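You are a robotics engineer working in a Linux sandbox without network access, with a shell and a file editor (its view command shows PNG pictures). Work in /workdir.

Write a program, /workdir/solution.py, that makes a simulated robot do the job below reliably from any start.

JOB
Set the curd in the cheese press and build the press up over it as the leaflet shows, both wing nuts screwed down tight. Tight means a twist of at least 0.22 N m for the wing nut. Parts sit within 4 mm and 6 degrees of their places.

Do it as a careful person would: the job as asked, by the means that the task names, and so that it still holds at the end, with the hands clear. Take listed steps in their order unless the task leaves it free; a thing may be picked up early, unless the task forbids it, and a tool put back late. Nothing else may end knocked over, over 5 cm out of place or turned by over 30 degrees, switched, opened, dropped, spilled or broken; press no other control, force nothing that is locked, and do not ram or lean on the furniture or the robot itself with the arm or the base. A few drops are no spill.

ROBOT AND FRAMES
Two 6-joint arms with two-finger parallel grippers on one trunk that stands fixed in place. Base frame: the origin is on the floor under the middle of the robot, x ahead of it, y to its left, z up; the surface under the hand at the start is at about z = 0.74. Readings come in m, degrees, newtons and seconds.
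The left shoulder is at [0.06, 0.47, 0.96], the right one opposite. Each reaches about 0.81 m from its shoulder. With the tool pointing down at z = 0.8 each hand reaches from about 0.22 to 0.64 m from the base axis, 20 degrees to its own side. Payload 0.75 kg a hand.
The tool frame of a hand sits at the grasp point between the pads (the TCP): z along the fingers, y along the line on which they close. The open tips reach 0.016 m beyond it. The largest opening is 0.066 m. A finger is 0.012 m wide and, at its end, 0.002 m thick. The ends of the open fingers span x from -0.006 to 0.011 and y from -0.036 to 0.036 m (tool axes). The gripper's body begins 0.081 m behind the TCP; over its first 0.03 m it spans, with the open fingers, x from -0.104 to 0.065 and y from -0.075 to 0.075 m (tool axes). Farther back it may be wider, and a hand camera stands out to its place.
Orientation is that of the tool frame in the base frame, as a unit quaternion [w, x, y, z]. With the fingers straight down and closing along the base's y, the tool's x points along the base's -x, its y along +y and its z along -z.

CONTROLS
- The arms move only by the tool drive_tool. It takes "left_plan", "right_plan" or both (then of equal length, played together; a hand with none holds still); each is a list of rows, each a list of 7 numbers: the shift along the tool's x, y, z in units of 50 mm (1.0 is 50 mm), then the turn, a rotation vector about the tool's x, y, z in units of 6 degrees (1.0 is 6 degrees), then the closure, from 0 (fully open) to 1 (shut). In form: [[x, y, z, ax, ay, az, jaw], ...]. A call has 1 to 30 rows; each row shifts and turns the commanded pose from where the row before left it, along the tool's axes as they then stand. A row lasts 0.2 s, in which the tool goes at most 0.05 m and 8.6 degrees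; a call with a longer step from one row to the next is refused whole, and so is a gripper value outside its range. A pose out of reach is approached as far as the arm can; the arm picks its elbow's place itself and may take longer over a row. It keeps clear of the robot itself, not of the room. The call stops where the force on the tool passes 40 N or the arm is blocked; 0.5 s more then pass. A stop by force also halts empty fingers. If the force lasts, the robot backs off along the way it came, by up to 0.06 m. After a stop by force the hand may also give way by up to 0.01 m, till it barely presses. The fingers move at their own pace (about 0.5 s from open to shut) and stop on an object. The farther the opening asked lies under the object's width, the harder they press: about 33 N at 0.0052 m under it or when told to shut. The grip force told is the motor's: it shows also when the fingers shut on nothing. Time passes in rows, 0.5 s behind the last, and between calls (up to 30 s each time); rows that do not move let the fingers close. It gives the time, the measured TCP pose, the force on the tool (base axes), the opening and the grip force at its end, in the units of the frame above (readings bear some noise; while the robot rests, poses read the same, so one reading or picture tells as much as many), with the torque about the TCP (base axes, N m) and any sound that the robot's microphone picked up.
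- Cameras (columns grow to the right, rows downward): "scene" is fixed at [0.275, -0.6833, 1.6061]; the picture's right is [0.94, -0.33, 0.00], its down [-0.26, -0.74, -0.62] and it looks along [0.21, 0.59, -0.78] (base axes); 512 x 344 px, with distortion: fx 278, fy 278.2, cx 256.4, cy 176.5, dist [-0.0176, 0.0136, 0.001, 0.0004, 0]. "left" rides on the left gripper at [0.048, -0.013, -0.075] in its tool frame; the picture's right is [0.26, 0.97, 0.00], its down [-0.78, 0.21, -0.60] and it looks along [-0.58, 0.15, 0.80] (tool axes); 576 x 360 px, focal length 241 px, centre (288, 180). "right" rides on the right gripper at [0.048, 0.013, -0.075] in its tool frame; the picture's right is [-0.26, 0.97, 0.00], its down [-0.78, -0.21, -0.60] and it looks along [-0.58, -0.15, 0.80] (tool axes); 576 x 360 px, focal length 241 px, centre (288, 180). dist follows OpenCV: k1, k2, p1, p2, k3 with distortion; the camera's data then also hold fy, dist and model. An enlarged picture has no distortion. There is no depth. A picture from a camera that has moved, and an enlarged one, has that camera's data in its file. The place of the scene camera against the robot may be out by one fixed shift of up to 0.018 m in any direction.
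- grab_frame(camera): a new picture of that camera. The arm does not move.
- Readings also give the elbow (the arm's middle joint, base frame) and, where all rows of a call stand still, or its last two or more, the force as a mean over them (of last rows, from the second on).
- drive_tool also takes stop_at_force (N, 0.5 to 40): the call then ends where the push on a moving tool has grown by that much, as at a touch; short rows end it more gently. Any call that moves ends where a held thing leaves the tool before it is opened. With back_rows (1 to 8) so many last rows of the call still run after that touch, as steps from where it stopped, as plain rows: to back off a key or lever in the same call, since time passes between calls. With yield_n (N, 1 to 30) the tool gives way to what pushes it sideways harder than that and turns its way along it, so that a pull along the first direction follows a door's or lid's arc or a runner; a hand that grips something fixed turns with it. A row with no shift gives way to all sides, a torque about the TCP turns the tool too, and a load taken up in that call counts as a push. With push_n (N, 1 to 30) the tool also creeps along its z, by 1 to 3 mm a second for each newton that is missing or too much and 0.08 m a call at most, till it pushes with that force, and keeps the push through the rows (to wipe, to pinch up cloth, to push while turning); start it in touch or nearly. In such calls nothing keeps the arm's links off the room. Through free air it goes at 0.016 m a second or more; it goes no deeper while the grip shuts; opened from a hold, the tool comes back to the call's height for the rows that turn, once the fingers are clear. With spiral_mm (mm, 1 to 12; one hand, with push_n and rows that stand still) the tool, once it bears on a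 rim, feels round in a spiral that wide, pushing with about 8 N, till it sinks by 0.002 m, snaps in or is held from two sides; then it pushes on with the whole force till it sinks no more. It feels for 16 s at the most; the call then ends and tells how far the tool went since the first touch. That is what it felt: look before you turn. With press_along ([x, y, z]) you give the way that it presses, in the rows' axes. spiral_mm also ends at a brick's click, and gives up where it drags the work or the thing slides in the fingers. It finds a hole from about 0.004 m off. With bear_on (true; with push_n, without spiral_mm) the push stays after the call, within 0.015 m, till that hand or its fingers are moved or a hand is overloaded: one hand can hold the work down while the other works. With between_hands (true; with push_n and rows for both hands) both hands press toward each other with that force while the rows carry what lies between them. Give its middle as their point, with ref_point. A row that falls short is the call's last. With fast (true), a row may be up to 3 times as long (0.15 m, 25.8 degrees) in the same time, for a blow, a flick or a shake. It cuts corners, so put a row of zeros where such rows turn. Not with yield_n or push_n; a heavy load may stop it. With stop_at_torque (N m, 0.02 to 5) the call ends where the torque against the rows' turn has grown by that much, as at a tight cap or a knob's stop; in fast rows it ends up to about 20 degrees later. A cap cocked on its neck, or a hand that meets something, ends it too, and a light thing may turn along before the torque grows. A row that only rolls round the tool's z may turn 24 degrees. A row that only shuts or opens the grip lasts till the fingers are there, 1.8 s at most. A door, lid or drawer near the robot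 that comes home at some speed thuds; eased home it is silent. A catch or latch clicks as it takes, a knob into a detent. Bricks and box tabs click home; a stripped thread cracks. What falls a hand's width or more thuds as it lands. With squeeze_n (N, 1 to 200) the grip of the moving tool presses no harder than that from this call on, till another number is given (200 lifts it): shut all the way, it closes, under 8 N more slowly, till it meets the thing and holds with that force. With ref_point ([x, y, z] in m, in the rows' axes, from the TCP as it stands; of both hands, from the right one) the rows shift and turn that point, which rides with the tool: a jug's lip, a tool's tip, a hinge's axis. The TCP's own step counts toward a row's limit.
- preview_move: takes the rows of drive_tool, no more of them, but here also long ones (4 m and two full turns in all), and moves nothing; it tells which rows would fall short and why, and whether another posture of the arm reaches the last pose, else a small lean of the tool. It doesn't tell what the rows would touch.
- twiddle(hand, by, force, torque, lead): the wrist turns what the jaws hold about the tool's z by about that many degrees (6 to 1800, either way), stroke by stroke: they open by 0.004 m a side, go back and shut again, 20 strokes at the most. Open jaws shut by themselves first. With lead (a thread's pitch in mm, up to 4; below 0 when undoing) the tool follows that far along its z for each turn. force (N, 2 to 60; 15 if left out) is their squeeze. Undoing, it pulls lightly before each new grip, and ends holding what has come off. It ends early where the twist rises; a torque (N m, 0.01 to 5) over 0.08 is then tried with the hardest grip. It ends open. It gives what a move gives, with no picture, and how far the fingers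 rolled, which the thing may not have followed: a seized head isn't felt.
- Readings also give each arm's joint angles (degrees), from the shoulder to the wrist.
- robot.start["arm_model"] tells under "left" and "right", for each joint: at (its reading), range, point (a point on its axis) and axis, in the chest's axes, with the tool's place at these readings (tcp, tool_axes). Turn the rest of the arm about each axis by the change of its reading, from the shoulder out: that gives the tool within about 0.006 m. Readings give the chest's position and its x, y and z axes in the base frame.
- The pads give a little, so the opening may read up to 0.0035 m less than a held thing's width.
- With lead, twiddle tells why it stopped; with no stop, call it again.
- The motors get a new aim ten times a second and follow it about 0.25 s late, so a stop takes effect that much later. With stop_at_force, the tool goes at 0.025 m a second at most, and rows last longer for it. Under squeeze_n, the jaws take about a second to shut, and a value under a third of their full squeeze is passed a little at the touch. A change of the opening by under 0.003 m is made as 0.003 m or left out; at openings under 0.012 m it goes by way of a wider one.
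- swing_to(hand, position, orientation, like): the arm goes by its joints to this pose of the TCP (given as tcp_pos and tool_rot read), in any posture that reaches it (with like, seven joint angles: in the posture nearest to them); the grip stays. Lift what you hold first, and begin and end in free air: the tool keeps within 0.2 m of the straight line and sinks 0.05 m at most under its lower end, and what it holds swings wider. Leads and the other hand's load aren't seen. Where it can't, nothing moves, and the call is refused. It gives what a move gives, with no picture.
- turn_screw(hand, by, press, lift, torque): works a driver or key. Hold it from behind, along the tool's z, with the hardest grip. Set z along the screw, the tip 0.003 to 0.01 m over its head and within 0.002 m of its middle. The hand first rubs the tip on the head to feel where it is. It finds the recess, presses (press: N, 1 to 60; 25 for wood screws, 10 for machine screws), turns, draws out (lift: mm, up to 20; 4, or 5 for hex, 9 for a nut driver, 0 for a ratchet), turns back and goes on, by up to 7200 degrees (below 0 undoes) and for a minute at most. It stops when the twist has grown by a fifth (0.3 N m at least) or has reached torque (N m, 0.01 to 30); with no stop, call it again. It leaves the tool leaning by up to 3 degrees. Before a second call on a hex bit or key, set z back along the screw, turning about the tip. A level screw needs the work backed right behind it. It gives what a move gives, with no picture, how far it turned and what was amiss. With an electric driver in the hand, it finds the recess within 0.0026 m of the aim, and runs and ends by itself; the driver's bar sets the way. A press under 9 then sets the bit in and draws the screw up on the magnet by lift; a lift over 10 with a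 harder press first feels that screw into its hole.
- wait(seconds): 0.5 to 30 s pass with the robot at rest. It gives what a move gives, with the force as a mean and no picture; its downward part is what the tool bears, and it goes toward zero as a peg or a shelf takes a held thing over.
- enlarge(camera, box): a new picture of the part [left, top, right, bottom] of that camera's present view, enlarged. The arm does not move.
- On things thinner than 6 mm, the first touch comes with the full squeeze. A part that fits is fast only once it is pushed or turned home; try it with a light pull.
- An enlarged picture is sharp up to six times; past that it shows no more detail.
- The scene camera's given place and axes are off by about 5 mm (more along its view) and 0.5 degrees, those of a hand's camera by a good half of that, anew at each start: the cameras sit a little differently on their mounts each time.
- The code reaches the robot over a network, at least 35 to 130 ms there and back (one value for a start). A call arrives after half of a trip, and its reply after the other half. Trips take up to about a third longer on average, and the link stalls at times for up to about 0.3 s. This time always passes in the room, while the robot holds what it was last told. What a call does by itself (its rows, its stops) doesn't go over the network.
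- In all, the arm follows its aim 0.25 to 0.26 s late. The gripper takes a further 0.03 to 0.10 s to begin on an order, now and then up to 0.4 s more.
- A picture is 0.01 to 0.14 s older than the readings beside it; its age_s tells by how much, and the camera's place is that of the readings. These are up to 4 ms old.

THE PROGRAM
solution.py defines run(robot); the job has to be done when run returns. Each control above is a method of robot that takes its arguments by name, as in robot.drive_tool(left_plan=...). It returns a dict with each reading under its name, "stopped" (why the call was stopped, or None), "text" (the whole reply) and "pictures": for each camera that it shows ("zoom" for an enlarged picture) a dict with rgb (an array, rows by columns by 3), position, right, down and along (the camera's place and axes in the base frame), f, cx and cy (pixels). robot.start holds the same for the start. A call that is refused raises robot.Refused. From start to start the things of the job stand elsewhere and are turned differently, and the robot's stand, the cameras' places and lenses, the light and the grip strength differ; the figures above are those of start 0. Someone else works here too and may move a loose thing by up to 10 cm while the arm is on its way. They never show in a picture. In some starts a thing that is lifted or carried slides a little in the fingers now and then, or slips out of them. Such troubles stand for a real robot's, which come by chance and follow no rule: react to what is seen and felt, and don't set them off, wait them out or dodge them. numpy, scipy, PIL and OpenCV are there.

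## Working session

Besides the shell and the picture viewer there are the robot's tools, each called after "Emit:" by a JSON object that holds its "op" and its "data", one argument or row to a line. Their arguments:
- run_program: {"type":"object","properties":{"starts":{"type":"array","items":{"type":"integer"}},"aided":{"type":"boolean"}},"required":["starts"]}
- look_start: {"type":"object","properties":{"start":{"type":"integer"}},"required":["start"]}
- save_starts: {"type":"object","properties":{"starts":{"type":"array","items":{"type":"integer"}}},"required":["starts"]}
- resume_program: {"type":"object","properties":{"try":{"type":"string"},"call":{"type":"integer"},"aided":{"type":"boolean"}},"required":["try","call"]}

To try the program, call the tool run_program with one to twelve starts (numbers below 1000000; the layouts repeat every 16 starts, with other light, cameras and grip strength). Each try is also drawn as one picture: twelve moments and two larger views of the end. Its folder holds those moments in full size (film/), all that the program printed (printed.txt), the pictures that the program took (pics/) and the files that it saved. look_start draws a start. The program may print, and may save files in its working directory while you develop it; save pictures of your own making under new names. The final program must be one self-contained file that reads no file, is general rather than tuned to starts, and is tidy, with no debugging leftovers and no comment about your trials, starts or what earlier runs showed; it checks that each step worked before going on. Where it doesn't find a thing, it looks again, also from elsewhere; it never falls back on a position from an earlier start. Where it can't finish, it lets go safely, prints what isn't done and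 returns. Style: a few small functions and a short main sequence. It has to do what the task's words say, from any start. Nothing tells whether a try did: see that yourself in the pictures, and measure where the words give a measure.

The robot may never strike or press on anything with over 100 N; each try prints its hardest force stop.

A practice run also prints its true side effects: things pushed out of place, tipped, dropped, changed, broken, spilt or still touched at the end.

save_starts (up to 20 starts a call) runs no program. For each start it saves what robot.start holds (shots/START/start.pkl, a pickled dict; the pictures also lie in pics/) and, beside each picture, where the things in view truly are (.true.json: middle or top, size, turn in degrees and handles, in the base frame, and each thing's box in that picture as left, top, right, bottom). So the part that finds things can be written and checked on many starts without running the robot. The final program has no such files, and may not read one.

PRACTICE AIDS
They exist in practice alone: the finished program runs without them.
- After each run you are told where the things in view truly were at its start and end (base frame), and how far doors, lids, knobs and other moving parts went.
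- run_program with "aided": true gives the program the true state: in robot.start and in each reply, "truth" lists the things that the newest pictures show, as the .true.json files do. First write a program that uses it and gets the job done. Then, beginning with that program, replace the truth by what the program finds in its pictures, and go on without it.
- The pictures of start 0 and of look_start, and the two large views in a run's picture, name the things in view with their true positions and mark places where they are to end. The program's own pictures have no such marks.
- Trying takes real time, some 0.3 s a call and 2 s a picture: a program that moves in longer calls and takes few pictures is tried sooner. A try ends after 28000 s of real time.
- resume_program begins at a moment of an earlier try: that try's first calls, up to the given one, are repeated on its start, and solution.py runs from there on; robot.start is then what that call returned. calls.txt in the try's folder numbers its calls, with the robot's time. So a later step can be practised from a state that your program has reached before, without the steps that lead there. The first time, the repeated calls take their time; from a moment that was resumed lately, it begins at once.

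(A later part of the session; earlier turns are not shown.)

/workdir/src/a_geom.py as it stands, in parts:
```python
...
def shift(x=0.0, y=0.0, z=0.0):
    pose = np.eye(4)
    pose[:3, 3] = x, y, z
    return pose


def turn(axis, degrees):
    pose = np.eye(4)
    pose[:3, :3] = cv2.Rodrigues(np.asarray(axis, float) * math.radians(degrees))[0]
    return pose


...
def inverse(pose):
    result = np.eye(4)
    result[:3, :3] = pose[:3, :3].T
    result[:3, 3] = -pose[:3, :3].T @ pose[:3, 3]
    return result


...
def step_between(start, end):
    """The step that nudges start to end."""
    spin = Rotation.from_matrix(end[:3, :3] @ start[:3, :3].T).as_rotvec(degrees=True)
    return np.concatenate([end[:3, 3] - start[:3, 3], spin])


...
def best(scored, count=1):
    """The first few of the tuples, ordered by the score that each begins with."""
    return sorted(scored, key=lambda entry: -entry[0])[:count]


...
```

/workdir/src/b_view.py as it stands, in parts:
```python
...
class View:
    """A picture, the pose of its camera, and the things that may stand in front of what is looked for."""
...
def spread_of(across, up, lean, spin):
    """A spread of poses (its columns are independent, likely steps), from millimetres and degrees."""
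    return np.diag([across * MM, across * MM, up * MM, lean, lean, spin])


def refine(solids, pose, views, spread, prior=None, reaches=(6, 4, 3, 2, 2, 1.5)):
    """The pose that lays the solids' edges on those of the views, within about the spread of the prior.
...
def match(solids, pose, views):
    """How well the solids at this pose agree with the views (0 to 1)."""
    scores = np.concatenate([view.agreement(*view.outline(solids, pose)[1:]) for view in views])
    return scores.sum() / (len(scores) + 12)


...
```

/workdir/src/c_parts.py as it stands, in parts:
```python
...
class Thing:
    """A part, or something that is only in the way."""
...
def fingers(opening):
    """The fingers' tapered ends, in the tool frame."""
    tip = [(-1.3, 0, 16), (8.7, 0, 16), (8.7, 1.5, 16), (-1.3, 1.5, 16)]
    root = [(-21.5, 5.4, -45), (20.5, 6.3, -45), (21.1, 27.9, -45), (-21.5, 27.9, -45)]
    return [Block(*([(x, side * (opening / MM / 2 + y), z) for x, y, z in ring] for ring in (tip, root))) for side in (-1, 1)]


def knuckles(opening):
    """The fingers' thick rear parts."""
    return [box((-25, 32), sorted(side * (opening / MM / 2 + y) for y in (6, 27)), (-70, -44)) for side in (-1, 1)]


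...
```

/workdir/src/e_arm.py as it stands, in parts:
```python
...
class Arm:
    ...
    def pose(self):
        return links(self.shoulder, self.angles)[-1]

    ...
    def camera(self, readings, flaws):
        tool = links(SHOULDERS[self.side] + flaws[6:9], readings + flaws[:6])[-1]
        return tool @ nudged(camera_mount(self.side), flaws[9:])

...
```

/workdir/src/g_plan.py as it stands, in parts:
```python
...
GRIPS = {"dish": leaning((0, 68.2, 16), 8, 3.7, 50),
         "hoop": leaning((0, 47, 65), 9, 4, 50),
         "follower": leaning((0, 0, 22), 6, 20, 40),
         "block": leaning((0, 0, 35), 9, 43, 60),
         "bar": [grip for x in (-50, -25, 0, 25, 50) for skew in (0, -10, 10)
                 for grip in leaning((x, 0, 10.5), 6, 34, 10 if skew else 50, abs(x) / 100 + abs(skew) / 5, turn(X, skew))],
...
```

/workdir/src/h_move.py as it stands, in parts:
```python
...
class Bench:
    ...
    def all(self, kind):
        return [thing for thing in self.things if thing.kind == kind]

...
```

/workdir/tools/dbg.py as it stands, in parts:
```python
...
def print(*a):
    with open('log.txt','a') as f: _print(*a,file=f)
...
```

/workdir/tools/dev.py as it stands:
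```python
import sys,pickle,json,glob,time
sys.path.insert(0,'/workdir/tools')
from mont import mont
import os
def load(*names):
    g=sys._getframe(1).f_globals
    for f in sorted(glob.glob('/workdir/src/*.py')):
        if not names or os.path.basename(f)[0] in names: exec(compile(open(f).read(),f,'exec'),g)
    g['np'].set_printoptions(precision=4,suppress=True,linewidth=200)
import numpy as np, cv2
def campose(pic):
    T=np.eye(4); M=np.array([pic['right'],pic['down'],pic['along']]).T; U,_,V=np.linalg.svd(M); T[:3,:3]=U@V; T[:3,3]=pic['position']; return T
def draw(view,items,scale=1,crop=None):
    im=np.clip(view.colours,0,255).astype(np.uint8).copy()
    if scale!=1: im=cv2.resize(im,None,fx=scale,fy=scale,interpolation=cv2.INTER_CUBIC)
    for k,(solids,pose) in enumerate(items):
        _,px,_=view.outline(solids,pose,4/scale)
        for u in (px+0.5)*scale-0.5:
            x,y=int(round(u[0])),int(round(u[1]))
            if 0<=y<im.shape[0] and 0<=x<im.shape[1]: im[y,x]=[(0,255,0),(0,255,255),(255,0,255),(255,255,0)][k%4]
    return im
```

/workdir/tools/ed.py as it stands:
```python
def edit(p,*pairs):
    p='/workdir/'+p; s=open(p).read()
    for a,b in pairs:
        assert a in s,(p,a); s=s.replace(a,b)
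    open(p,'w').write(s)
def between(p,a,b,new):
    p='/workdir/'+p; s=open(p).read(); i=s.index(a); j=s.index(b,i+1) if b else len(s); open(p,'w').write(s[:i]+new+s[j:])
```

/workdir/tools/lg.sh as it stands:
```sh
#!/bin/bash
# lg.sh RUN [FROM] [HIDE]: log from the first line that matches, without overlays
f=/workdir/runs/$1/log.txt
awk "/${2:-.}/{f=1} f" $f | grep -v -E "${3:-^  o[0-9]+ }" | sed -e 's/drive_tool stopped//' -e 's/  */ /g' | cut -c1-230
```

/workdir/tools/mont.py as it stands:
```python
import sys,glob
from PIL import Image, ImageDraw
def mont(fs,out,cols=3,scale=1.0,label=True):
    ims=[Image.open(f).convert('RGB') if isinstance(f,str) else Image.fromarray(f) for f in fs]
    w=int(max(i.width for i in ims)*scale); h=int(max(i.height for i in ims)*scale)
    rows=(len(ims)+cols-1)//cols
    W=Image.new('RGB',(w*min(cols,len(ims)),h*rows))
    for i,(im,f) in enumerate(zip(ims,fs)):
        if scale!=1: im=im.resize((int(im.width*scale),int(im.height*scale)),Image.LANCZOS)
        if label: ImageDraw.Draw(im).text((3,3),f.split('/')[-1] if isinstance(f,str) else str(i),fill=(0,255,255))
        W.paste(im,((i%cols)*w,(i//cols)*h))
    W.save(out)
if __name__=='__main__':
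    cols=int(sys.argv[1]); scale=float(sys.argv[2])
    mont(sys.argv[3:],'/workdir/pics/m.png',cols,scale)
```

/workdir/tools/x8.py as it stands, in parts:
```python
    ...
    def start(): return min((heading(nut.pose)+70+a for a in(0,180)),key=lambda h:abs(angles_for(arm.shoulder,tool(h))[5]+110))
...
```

```bash
cd /workdir/tools; cat >> dev.py <<'E'
def picture(run,call):
    p=json.load(open(f'/workdir/runs/{run}/pics/{call:03d}_zoom.json')); p['rgb']=cv2.imread(f'/workdir/runs/{run}/pics/{call:03d}_zoom.png')[:,:,::-1]; return p
def bench_of(G,path):
    c=pickle.load(open(path,'rb'))
    class R: start=pickle.load(open('/workdir/shots/0/start.pkl','rb'))
    b=G['Bench'](R)
    for d in c['things']: t=G['Thing'](d['kind'],d['pose']); t.__dict__.update(d); b.things.append(t)
    b.base=b.all('base')[0]
    for a,d in zip(b.arms,c['arms']): a.__dict__.update(d); a.load=d['load'] and (b.things[d['load'][0]],d['load'][1])
    return b,c
U=np.array([1e3,1e3,1e3,1,1,1])
E
cat > s8.py <<'E'
from dev import *; load(); np.set_printoptions(precision=2)
ims=[]
for run,call in(('028_start5',291),('028_start5',576),('028_start6',None),('028_start1',None)):
    f=glob.glob(f'/workdir/runs/{run}/ck{call:04d}_mouth1.pkl' if call else f'/workdir/runs/{run}/ck*_mouth1.pkl')[0]
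    b,c=bench_of(globals(),f); arm=[a for a in b.arms if a.load][0]; t=arm.load[0]
    v=View(picture(run,c['call']),arm.camera(arm.readings,arm.flaws),[Thing('hand',arm.pose,fingers(arm.opening)+knuckles(arm.opening))])
    print(run,'held',step_between(inverse(GRIPS['hoop'][5].pose),arm.load[1])*U,match(t.solids,t.pose,[v]))
    F=[]
    for a in(-6,-3,0,3,6):
      for bb in (-3,0,3):
        pads=arm.pose@shift(.0037,0,.012); g=pads@turn(X,a)@turn(Y,bb)@inverse(pads)@t.pose
        p,k=refine(t.solids,g,[v],spread_of(5,5,5,1),g,(8,6,4,3,2,2,2)); F.append((match(t.solids,p,[v]),p))
    for s,p in best(F,4): print('   %.2f'%s,step_between(inverse(arm.pose)@t.pose,inverse(arm.pose)@p)*U)
    ims+=[draw(v,[(t.solids,t.pose)],1.5),draw(v,[(t.solids,best(F)[0][1])],1.5)]
for i in ims: i[(i==(0,255,0)).all(-1)|cv2.dilate((i==(0,255,0)).all(-1).astype(np.uint8),np.ones((2,2))).astype(bool)]=(255,0,255)
mont(ims[:4],'/workdir/pics/m.png',2,label=False)
E
OMP_NUM_THREADS=1 python3 s8.py
```

```text
Traceback (most recent call last):
  File "/workdir/tools/s8.py", line 6, in <module>
    v=View(picture(run,c['call']),arm.camera(arm.readings,arm.flaws),[Thing('hand',arm.pose,fingers(arm.opening)+knuckles(arm.opening))])
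           ~~~~~~~^^^^^^^^^^^^^^^
  File "/workdir/tools/dev.py", line 23, in picture
    p=json.load(open(f'/workdir/runs/{run}/pics/{call:03d}_zoom.json')); p['rgb']=cv2.imread(f'/workdir/runs/{run}/pics/{call:03d}_zoom.png')[:,:,::-1]; return p
                ~~~~^^^^^^^^^^^^^^^^^^^^^^^^^^^^^^^^^^^^^^^^^^^^^^^^^^
FileNotFoundError: [Errno 2] No such file or directory: '/workdir/runs/028_start5/pics/291_zoom.json'
```

View /workdir/pics/m.png

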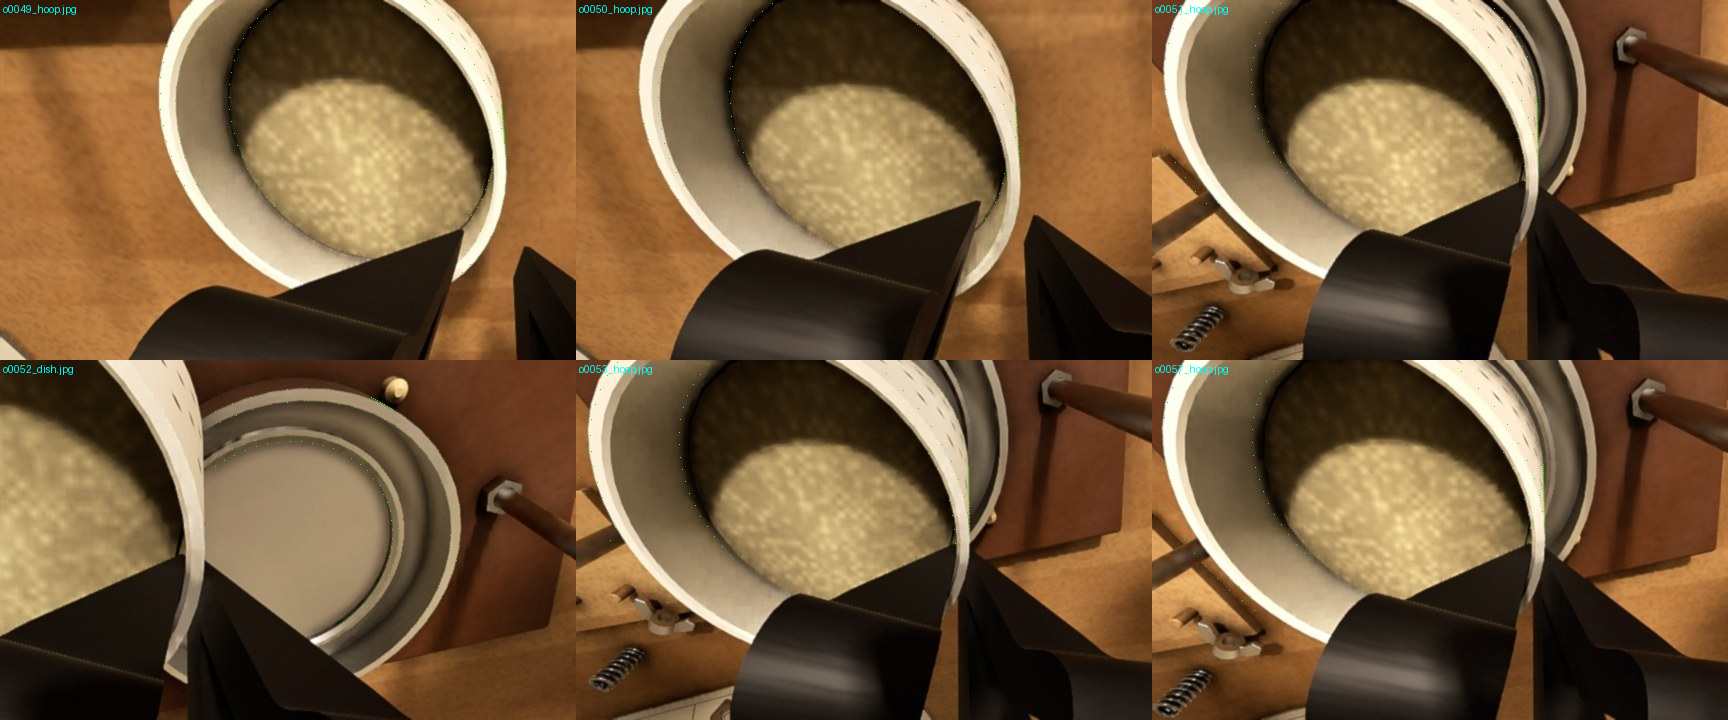

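```bash
cd /workdir; ls runs/028_start5/pics | grep png | sort -n | sed -n '1,12p;100,112p' | tr '\n' ' '; grep -E 'enlarge|grab' runs/028_start5/calls.txt | sed -n '1,8p;96,108p' | tr '\n' ';'; ls runs/028_start5/pics | grep png | sort -n | tail -3;  grep -c -E 'enlarge|grab' runs/028_start5/calls.txt
```

```text
000_left.png 000_right.png 000_scene.png 006_scene.png 007_zoom.png 010_zoom.png 012_zoom.png 014_zoom.png 017_zoom.png 021_zoom.png 024_zoom.png 028_zoom.png 256_zoom.png 258_zoom.png 261_zoom.png 264_zoom.png 268_zoom.png 270_zoom.png 278_zoom.png 281_zoom.png 283_zoom.png 285_zoom.png 287_zoom.png 289_zoom.png 292_zoom.png 5 8.9 s grab_frame;6 9.0 s enlarge;8 15.4 s enlarge;10 17.0 s enlarge;12 18.5 s enlarge;14 21.9 s enlarge;17 31.9 s enlarge;19 36.8 s enlarge;214 553.2 s enlarge;216 555.7 s enlarge;218 557.7 s enlarge;221 580.6 s enlarge;223 584.9 s enlarge;227 596.9 s enlarge;229 598.7 s enlarge;237 614.8 s enlarge;239 621.6 s enlarge;241 626.7 s enlarge;243 628.5 s enlarge;245 638.0 s enlarge;247 644.0 s enlarge;924_zoom.png
926_zoom.png
929_scene.png
324
```

```bash
cd /workdir/tools; python3 - <<'E'
from ed import *
between('tools/dev.py','def picture(run,call)','def bench_of','''import functools
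@functools.cache
def picmap(run):
    calls=[int(l.split()[0]) for l in open(f'/workdir/runs/{run}/calls.txt') if 'enlarge' in l]
    files=sorted(glob.glob(f'/workdir/runs/{run}/pics/*_zoom.png'),key=lambda f:int(os.path.basename(f).split('_')[0])); return dict(zip(calls[::-1],files[::-1]))
def picture(run,call):
    f=picmap(run)[call]; p=json.load(open(f[:-3]+'json')); p['rgb']=cv2.imread(f)[:,:,::-1]; return p
''')
E
OMP_NUM_THREADS=1 python3 s8.py
```

```text
028_start5 held [ 0.87  1.    4.08 -1.13 -0.46  0.19] 0.6679231888470737
   0.68 [-0.83  0.36  3.27  0.18  0.56 -0.02]
   0.68 [-0.86  0.37  3.26  0.16  0.53  0.  ]
   0.67 [-0.18  0.09 -0.02 -0.09 -0.14  0.  ]
   0.67 [-0.3   0.15 -0.04 -0.15 -0.27 -0.04]
028_start5 held [-0.39  1.1   1.93 -0.85  0.1   0.01] 0.6985255094973488
   0.71 [ 0.27  0.01 -3.81 -0.31 -0.43  0.18]
   0.70 [-0.05  0.06 -0.02 -0.05 -0.04  0.01]
   0.70 [-0.09  0.09 -0.03 -0.08 -0.08  0.  ]
   0.69 [-0.15  0.13 -0.04 -0.12 -0.13 -0.  ]
028_start6 held [-7.85  0.02 -1.37  0.03 -6.58 -0.17] 0.5626285621775473
   0.71 [ 7.48  1.24  0.99 -1.01  5.45 -0.18]
   0.63 [ 7.53  1.27  2.97 -0.96  5.78  0.3 ]
   0.62 [ 2.83  3.41  1.03 -2.61  2.14  0.09]
   0.57 [-2.25 -0.15  0.24  0.2  -1.56  0.01]
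028_start1 held [21.3  -0.03 -2.76 -0.09 19.23 -0.08] 0.6051129539400067
   0.61 [ 0.34 -0.26 -1.97  0.41 -0.13  0.94]
   0.61 [-0.71  0.18 -0.13 -0.17 -0.54  0.07]
   0.61 [-0.42  0.12 -0.1  -0.13 -0.33  0.05]
   0.60 [ 0.44 -0.25 -2.13  0.49  0.7   0.97]
```

View /workdir/pics/m.png

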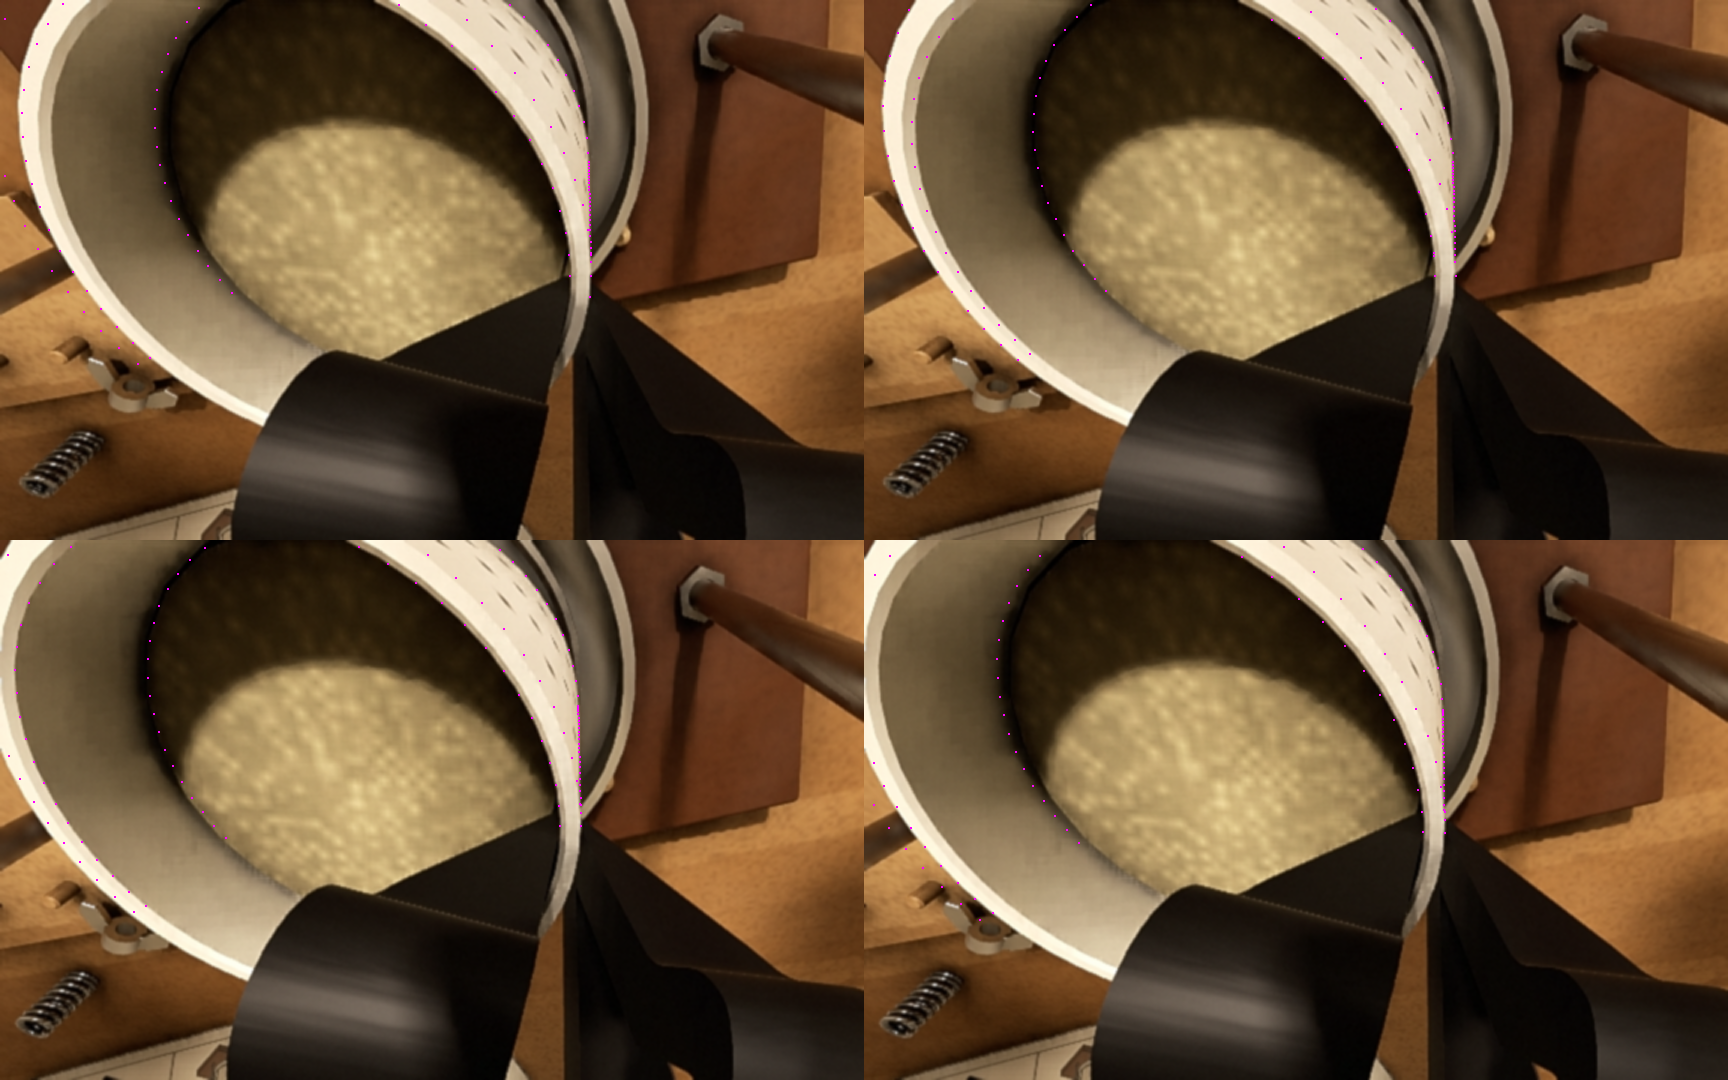

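```bash
cd /workdir; for r in 028_start5 028_start1; do grep -E -B1 'examined (spring|nut)' runs/$r/log.txt | grep -E '^  o[1-9]' | head -12 | awk '{printf "%s %s %s; ",$1,$2,$4}'; echo; done; python3 tools/mont.py 4 0.75 runs/028_start5/o00{20,22,24,26,32,34}_*.jpg runs/028_start1/o00{22,28,30,32,34}_*.jpg runs/028_start1/o0{252,256,262}_*.jpg runs/028_start1/o0{281,287}_*.jpg
```

```text
o20 spring 0.28; o22 spring 0.52; o24 nut 0.63; o26 nut 0.22; o28 nut 0.19; o30 nut 0.11; o32 nut 0.29; o204 spring 0.11; 
o20 spring 0.23; o22 spring 0.45; o24 spring 0.26; o26 spring 0.11; o28 nut 0.67; o30 nut 0.66; o32 spring 0.61; o132 spring 0.47; o159 spring 0.12; o161 spring 0.13; o163 spring 0.14; o168 spring 0.20; 
```

View /workdir/pics/m.png

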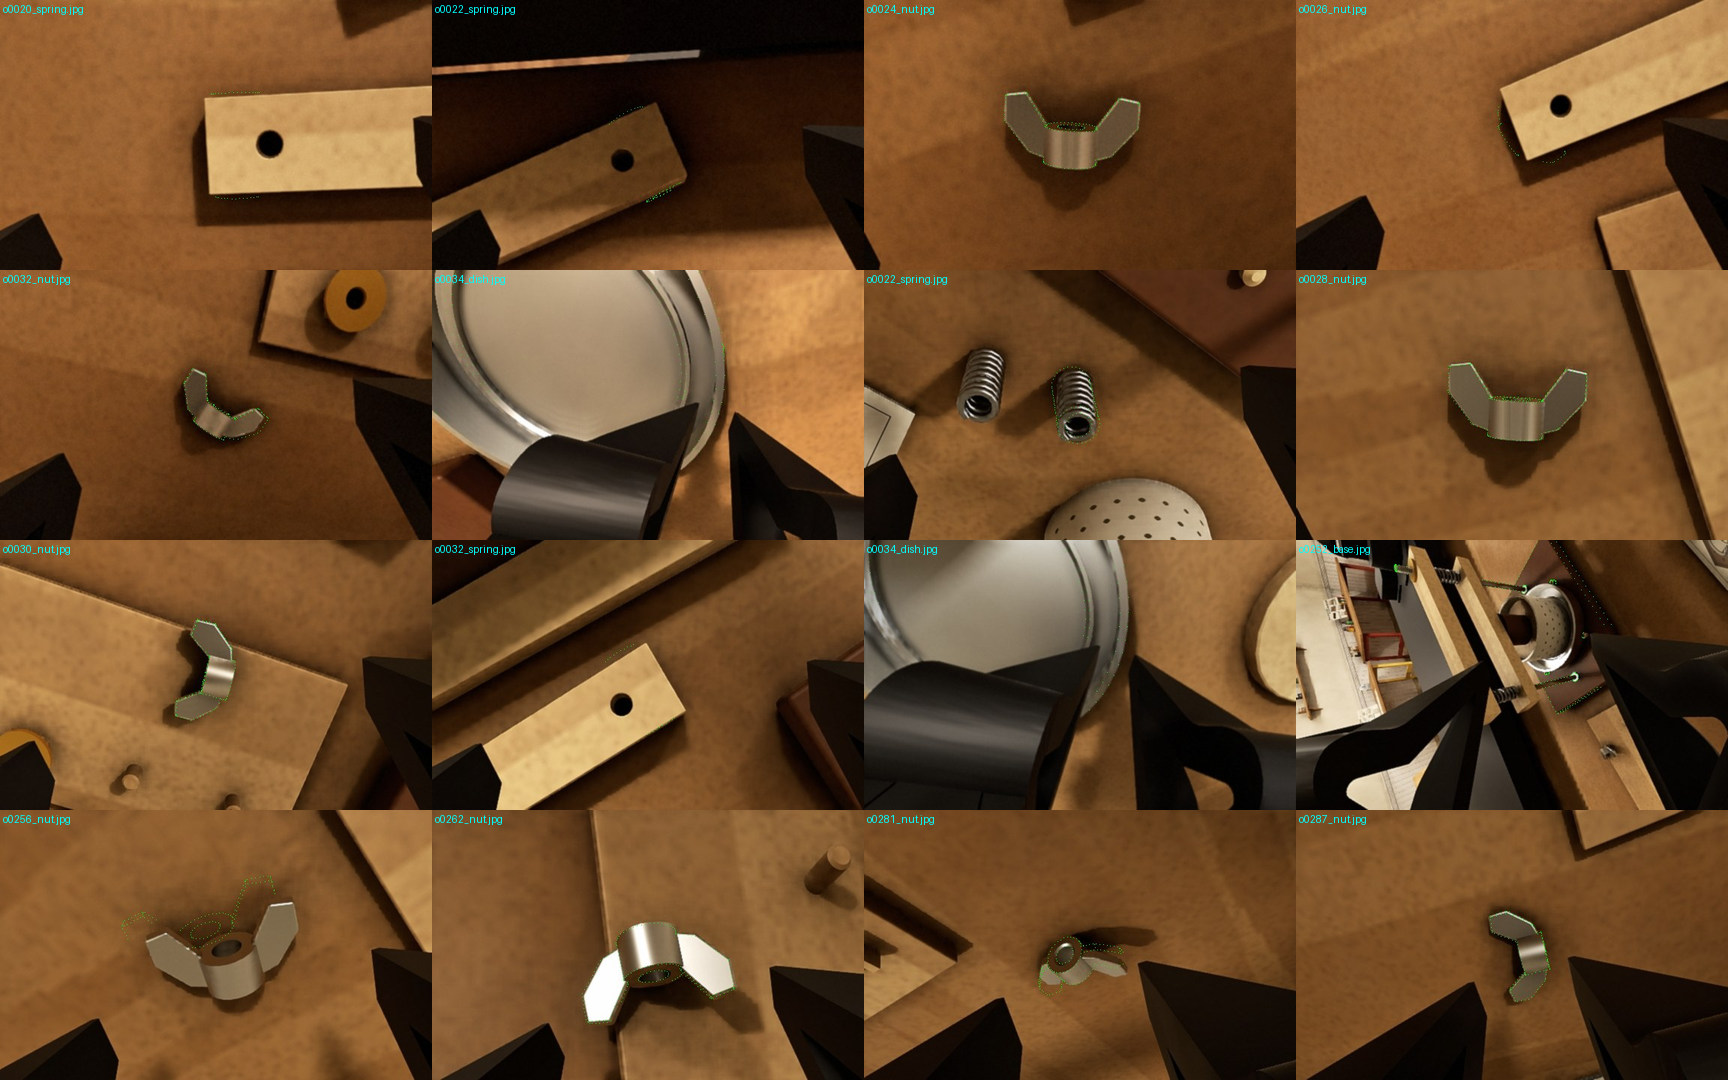

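```bash
cd /workdir; tools/lg.sh 028_start1 'call 495' 'XXX' | head -16; echo; for r in 028_start1 028_start5 028_start6; do tools/lg.sh $r . | awk '/^PLAN/{k=$2} /sink/{n++} /sighted|did not go/{printf "%s:%d ",k,n; n=0} END{print ""}'; done;  tools/lg.sh 028_start5 'call 660' | head -32
```

```text
PLAN spring [539. -59. -0.] tilt 0 yaw 0 right lean 20 [ 0. 0. 38.] final call 495
 o122 spring match 0.53 step [-0.03 0.78 -0.11 -0.06 -0.07 -0.05] call 498
 o123 spring match 0.47 step [-0.25 0.02 -0.27 0.04 -0.09 -0.02] call 501
 o124 spring match 0.53 step [-0.21 -0.79 -0.49 -0.46 0.09 0.01] call 507
 o125 base match 0.58 step [-0.25 -1.85 -0.04 0. 0. 0. ] call 509
 o126 spring match 0.52 step [ 0.08 0.01 0.03 0.44 -0.29 0. ] call 511
 mouth [-0.25 -1.85 -0.04] q [56. 49. 30. 3. 81. -8.]
 o127 spring match 0.54 step [ 0.12 0.2 -0.17 0.76 -0.39 -0.01] call 514
 sink 230.1 [ 1.46 1.34 1.3 -0.36 -0.19] F [ 9.8 16.6 4.3] m 0.54 o127 call 514
 o128 spring match 0.56 step [ 0.25 0.52 0.07 0.78 -0.4 -0.01] call 516
 sink 227.0 [ 0.83 1.23 1.42 -0.67 0.14] F [ -6.9 -11.2 -2.9] m 0.56 o128 call 516
 o129 spring match 0.57 step [ 1.4 2.94 -0.81 7.82 -3.71 -0.02] call 518
 sink 222.1 [ 2.12 2.58 8.15 -3.99 0.16] F [ -8.4 -14.4 -4.6] m 0.57 o129 call 518
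TROUBLE the right arm cannot go straight there call 518 in ['persist', 'fit_part', 'seat', 'glide']
 o130 spring match 0.67 step [ 0.17 0.12 -0.75 -0.26 0.08 0.01] call 521
 o0 picked spring ['0.43(260,-2,-0)', '0.38(306,58,34)', '0.32(298,47,34)', '0.23(299,-8,7)', '0.20(268,2,34)']

dish:3 hoop:3 follower:3 block:2 bar:23 spring:14 spring:15 bar:16 washer:3 washer:4 nut:2 
dish:1 hoop:30 hoop:30 hoop:1 follower:4 block:3 bar:27 spring:18 
dish:2 hoop:3 follower:5 block:3 bar:11 spring:15 
PLAN bar [ 250. -255. -1.] tilt 3 yaw 111 right lean 20 [32. 0. 19.] final call 660
 mouth [-0.28 0.05 -0.06] q [ 46. 53. 27. 14. 86. 135.]
 sink 228.0 [-0.58 -0.1 -1.28 -0.22 0.04] F [13. 14.4 1.1] m 0.70 o169 call 680
 sink 219.6 [-0.42 -0.45 -0.07 -0.11 -0.02] F [11.9 13.9 -0.1] m 0.67 o170 call 682
 sink 211.5 [-0.54 -0.3 0.17 -0.03 -0.24] F [1.6 2. 2.6] m 0.61 o171 call 684
 sink 204.1 [-1.11 -0.37 0.13 -0.06 0.19] F [2.1 2.1 2.3] m 0.60 o172 call 686
 sink 198.6 [-0.41 -0.16 0.19 -0.31 0.08] F [-0.1 0.1 2.1] m 0.60 o173 call 688
 sink 194.2 [-0.17 -0.17 0.36 -0.38 -0.03] F [0.9 1.7 2.6] m 0.57 o174 call 690
 sink 192.9 [ 0.01 0.61 0.47 -0.65 -0.02] F [0.3 0.8 2.2] m 0.52 o175 call 692
 sink 192.0 [-1.12 -0.5 0.6 -0.31 0.28] F [1. 3.8 2.4] m 0.53 o176 call 695
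 sink 191.5 [-0.28 0.05 0.53 -0.54 0.15] F [-0.2 1.1 2.8] m 0.51 o177 call 697
 sink 192.7 [ 0.27 0.58 0.4 -0.51 0.02] F [1.9 2.5 2.5] m 0.54 o178 call 700
 sink 184.9 [-1.27 -0.32 0.33 -0.26 -0.14] F [4.3 4.4 1.5] m 0.53 o179 call 702
 sink 183.0 [-0.35 0.64 0.64 -0.66 0.11] F [-4.6 -2.3 0.6] m 0.56 o180 call 704
 sink 182.6 [-0.21 -0.34 -0.2 -0.53 0.18] F [0.6 1.4 1.9] m 0.53 o181 call 707
 sink 174.9 [-0.85 -0.39 0.07 -0.32 0.28] F [2.5 4.6 2.6] m 0.57 o182 call 709
 sink 170.1 [-0.98 -0.43 0.4 -0.49 0.22] F [1.6 3.6 2.1] m 0.58 o183 call 711
 sink 166.4 [-0.78 -0.52 0.2 -0.45 0.39] F [-9. -7.7 -1.1] m 0.55 o184 call 713
 sink 162.5 [ 0.22 -0.59 0.39 -0.55 0.02] F [0. 0.3 0.8] m 0.57 o185 call 715
 sink 161.3 [-0.07 -0.21 0.5 -0.51 0.19] F [-2.8 -0.4 1.9] m 0.57 o186 call 717
 sink 163.3 [ 0.18 0.94 0.11 -0.49 0.03] F [-0.8 -0.7 2.8] m 0.57 o187 call 720
 sink 155.3 [-1.43 -0.71 0.33 -0.01 -0.03] F [-5.9 -5.2 -2.6] m 0.61 o188 call 722
 sink 156.3 [ 0.52 1. 0.81 -0.52 0.01] F [-0.5 0.6 2.9] m 0.60 o189 call 724
 sink 157.2 [ 0.06 -0.37 0.09 -0.49 -0.07] F [0.3 1.5 1. ] m 0.58 o190 call 727
 sink 151.7 [-0.77 -0.8 0.39 -0.51 -0.37] F [3.4 5.7 2.2] m 0.62 o191 call 729
 sink 151.7 [-0.18 -0.47 0.57 -0.66 -0.4 ] F [4.2 3.2 7.2] m 0.60 o192 call 731
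 sink 155.4 [-0.16 0.95 0.03 -0.74 0.22] F [-1.2 0.7 3.1] m 0.63 o193 call 734
 sink 154.6 [-0.33 -0.8 -0.05 -0.21 0.47] F [-6.1 -4.4 0.7] m 0.63 o194 call 737
 sink 151.2 [-0.31 -0.65 0.29 -0.39 0.49] F [0.2 2.4 4.9] m 0.62 o195 call 739
 sighted bar foot 137.9 [ 0.1 0.6 137.4] tilt 0.3 o199
 TRUTH [0.424, 0.018] -88.0 follower[1, 2, 78]/0 block[1, 2, 92]/0 bar[1, -1, 137]/0 t 1461
PLAN spring [ 197. -164. 17.] tilt 93 yaw -159 right lean 50 [ 9. 0. 31.] final call 749
```

```bash
cd /workdir; cat tools/gfit.py; python3 tools/mont.py 3 1 runs/028_start1/o0{125,127,129}_*.jpg $(ls runs/028_start1/o*_base.jpg | awk -F'/o' '{n=substr($2,1,4)+0; if (n==228||n==240||n==265||n==266||n==229||n==241) print}') runs/028_start1/o00{59,60,61,76}_*.jpg
```

```text
from dev import *
load('a','b')
def joint_fit(make,par,free,obs,spread,reaches=(4,3,2,2,1.5,1.5),psd=2.0,verbose=True):
    """obs: list of [view,pose,prior]. Fits shape params (mm) and poses."""
    par=dict(par); par0=dict(par); nf=len(free)
    for reach in reaches:
        S=make(**par); H=np.eye(nf)/psd**2; g=np.array([(par0[k]-par[k])/psd**2 for k in free]); keep=[]
        for o in obs:
            v,T,T0=o; eye=apply(inverse(T),v.eye); sp=3*length(eye)/v.focal
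            pts,px,n=v.outline(S,T,3)
            if len(pts)<5: keep.append(None); continue
            gaps,clear=v.find_edges(px,n,reach)
            J=v.slopes(pts,n,place_of(T)); G=np.zeros((len(pts),nf))
            allp=lambda S_:[np.concatenate([e[0] for e in s.edges(eye,sp)]) for s in S_]
            a0=allp(S); P0=np.concatenate(a0); idx=spatial.cKDTree(apply(T,P0)).query(pts)[1]
            for j,k in enumerate(free):
                for h in (1e-4,-1e-4):
                    a1=allp(make(**{**par,k:par[k]+h}))
                    if all(len(x)==len(y) for x,y in zip(a0,a1)): break
                G[:,j]=((v.project(apply(T,np.concatenate(a1)[idx]))-px)*n).sum(1)/h
            w=clear**2/(1+(gaps/(0.4*reach))**2)**2/1.5**2
            St=np.diag(1/np.square(spread)); A=J.T*w@J+St; b=J.T*w@gaps+St@step_between(T,T0); Cc=J.T*w@G
            Ai=np.linalg.inv(A); H+=G.T*w@G-Cc.T@Ai@Cc; g+=G.T*w@gaps-Cc.T@Ai@b; keep.append((Ai,b,Cc))
        d=np.linalg.solve(H,g)
        for k,x in zip(free,d): par[k]+=x
        for o,kk in zip(obs,keep):
            if kk: o[1]=nudged(o[1],kk[0]@(kk[1]-kk[2]@d))
    sd=np.sqrt(np.diag(np.linalg.inv(H)))
    if verbose: print({k:'%.2f+-%.2f'%(par[k],s) for k,s in zip(free,sd)})
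    return par
```

View /workdir/pics/m.png

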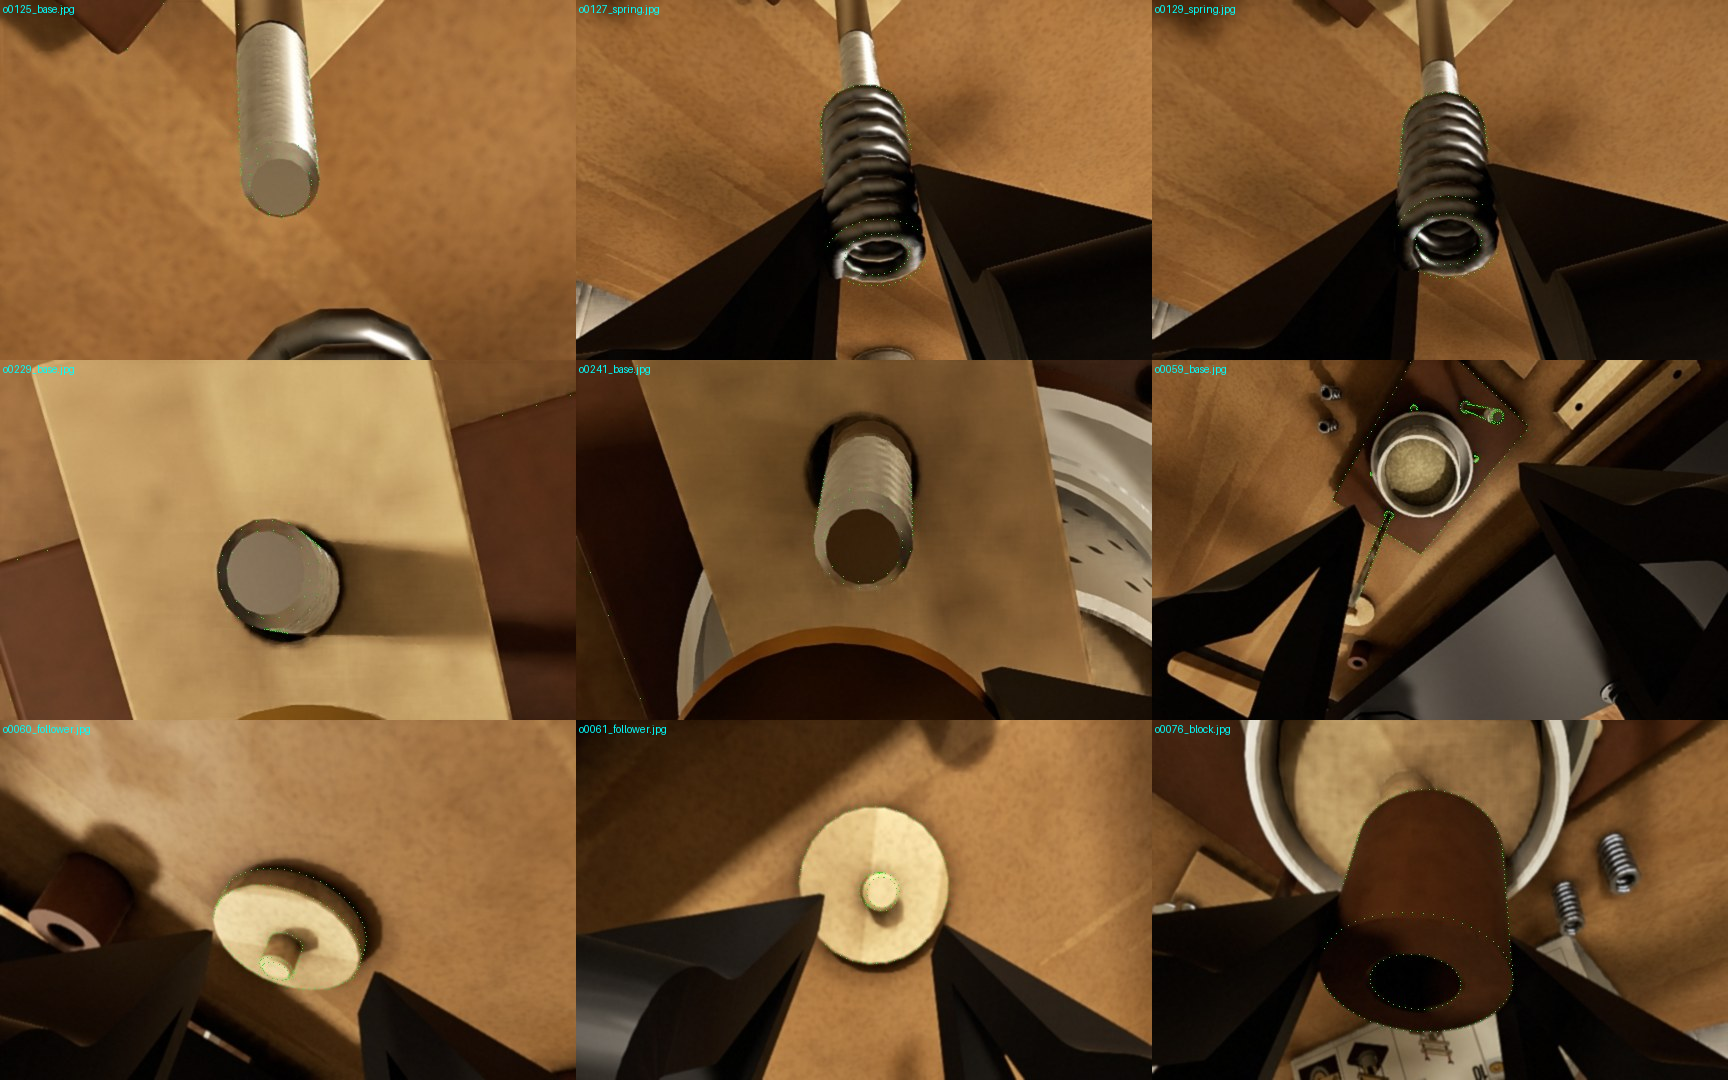

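```bash
cd /workdir; cat > solution.py <<'E'
def run(robot):
    print(robot.start['text'][:900])
    robot.grab_frame(camera='scene')
E
```

```text
(no output)
```

Emit:
{"op": "resume_program", "data": {
  "try": "028_start3",
  "call": 68,
  "aided": true
}}

```text
start 3: the program ran to its end; ended at 195 s after 1 calls; force stops 0; side effects: none; picture: runs/029_start3/film.png
truly, at the start (base frame, m): press base middle [0.393, 0.031, 0.857], turned -93.0 degrees; whey dish middle [0.28, 0.263, 0.752], turned -91.0 degrees; curd hoop middle [0.58, 0.236, 0.777], turned 161.0 degrees; round follower middle [0.522, 0.427, 0.756], turned 103.0 degrees; pusher block middle [0.325, 0.443, 0.762], turned 125.0 degrees; cross bar middle [0.269, -0.268, 0.749], turned -86.0 degrees; coil spring middle [0.579, -0.141, 0.76], turned -81.0 degrees; coil spring middle [0.232, 0.04, 0.76], turned 133.0 degrees; cross bar middle [0.351, -0.269, 0.749], turned -96.0 degrees; brass washer middle [0.487, -0.249, 0.757], turned -90.0 degrees; brass washer middle [0.487, -0.304, 0.757], turned -90.0 degrees; wing nut middle [0.529, -0.194, 0.748], turned 144.0 degrees; wing nut middle [0.568, -0.353, 0.748], turned 42.0 degrees; press parts board middle [0.463, -0.228, 0.751], turned -90.0 degrees; leaflet middle [0.73, -0.301, 0.873], turned -88.0 degrees
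truly, at the end (base frame, m): press base middle [0.393, 0.031, 0.857], turned -93.0 degrees; whey dish middle [0.28, 0.263, 0.752], turned -91.0 degrees; curd hoop middle [0.58, 0.236, 0.777], turned 161.0 degrees; round follower middle [0.522, 0.427, 0.756], turned 103.0 degrees; pusher block middle [0.325, 0.443, 0.762], turned 125.0 degrees; cross bar middle [0.269, -0.268, 0.749], turned -86.0 degrees; coil spring middle [0.579, -0.141, 0.76], turned -81.0 degrees; coil spring middle [0.232, 0.04, 0.76], turned 133.0 degrees; cross bar middle [0.351, -0.269, 0.749], turned -96.0 degrees; brass washer middle [0.487, -0.249, 0.757], turned -90.0 degrees; brass washer middle [0.487, -0.304, 0.757], turned -90.0 degrees; wing nut middle [0.529, -0.194, 0.748], turned 144.0 degrees; wing nut middle [0.568, -0.353, 0.748], turned 42.0 degrees; leaflet middle [0.73, -0.301, 0.873], turned -88.0 degrees
time: 194.7
left_tcp_pos: [0.1102, 0.2822, 1.0967]
left_tool_rot: [-0.011, 0.605, 0.796, 0.01]
left_force: [0.2, -0.2, 0.5]
left_torque: [0.03, 0.02, 0.01]
left_opening: 0.0659
left_grasp_force: 0.0
left_joint angles: [75.1, -29.5, 0.0, 110.7, -0.1, 100.5, 0.6]
left_elbow: [0.0352, 0.563, 1.2499]
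right_tcp_pos: [0.6351, -0.5592, 1.0735]
right_tool_rot: [-0.367, 0.716, 0.353, 0.478]
right_force: [-4.2, 1.4, -1.8]
right_torque: [-0.05, 0.12, 0.07]
right_opening: 0.0659
right_grasp_force: 0.0
right_joint angles: [-28.1, 45.4, 0.0, 44.6, 74.2, 91.8, 100.8]
right_elbow: [0.2851, -0.5901, 1.1281]
right joints allow a turn about the tool's z of: [70.0, -270.0]
the right forearm leant on something, up to 30 N
chest position: [-0.0, -0.0, 0.9601]
chest axes: [[1.0, 0.0, 0.0], [0.0, 1.0, 0.0], [0.0, 0.0, 1.0]]
stops so far: 1
stopped in row 13 (right hand): the arm was blocked; the commanded pose
```

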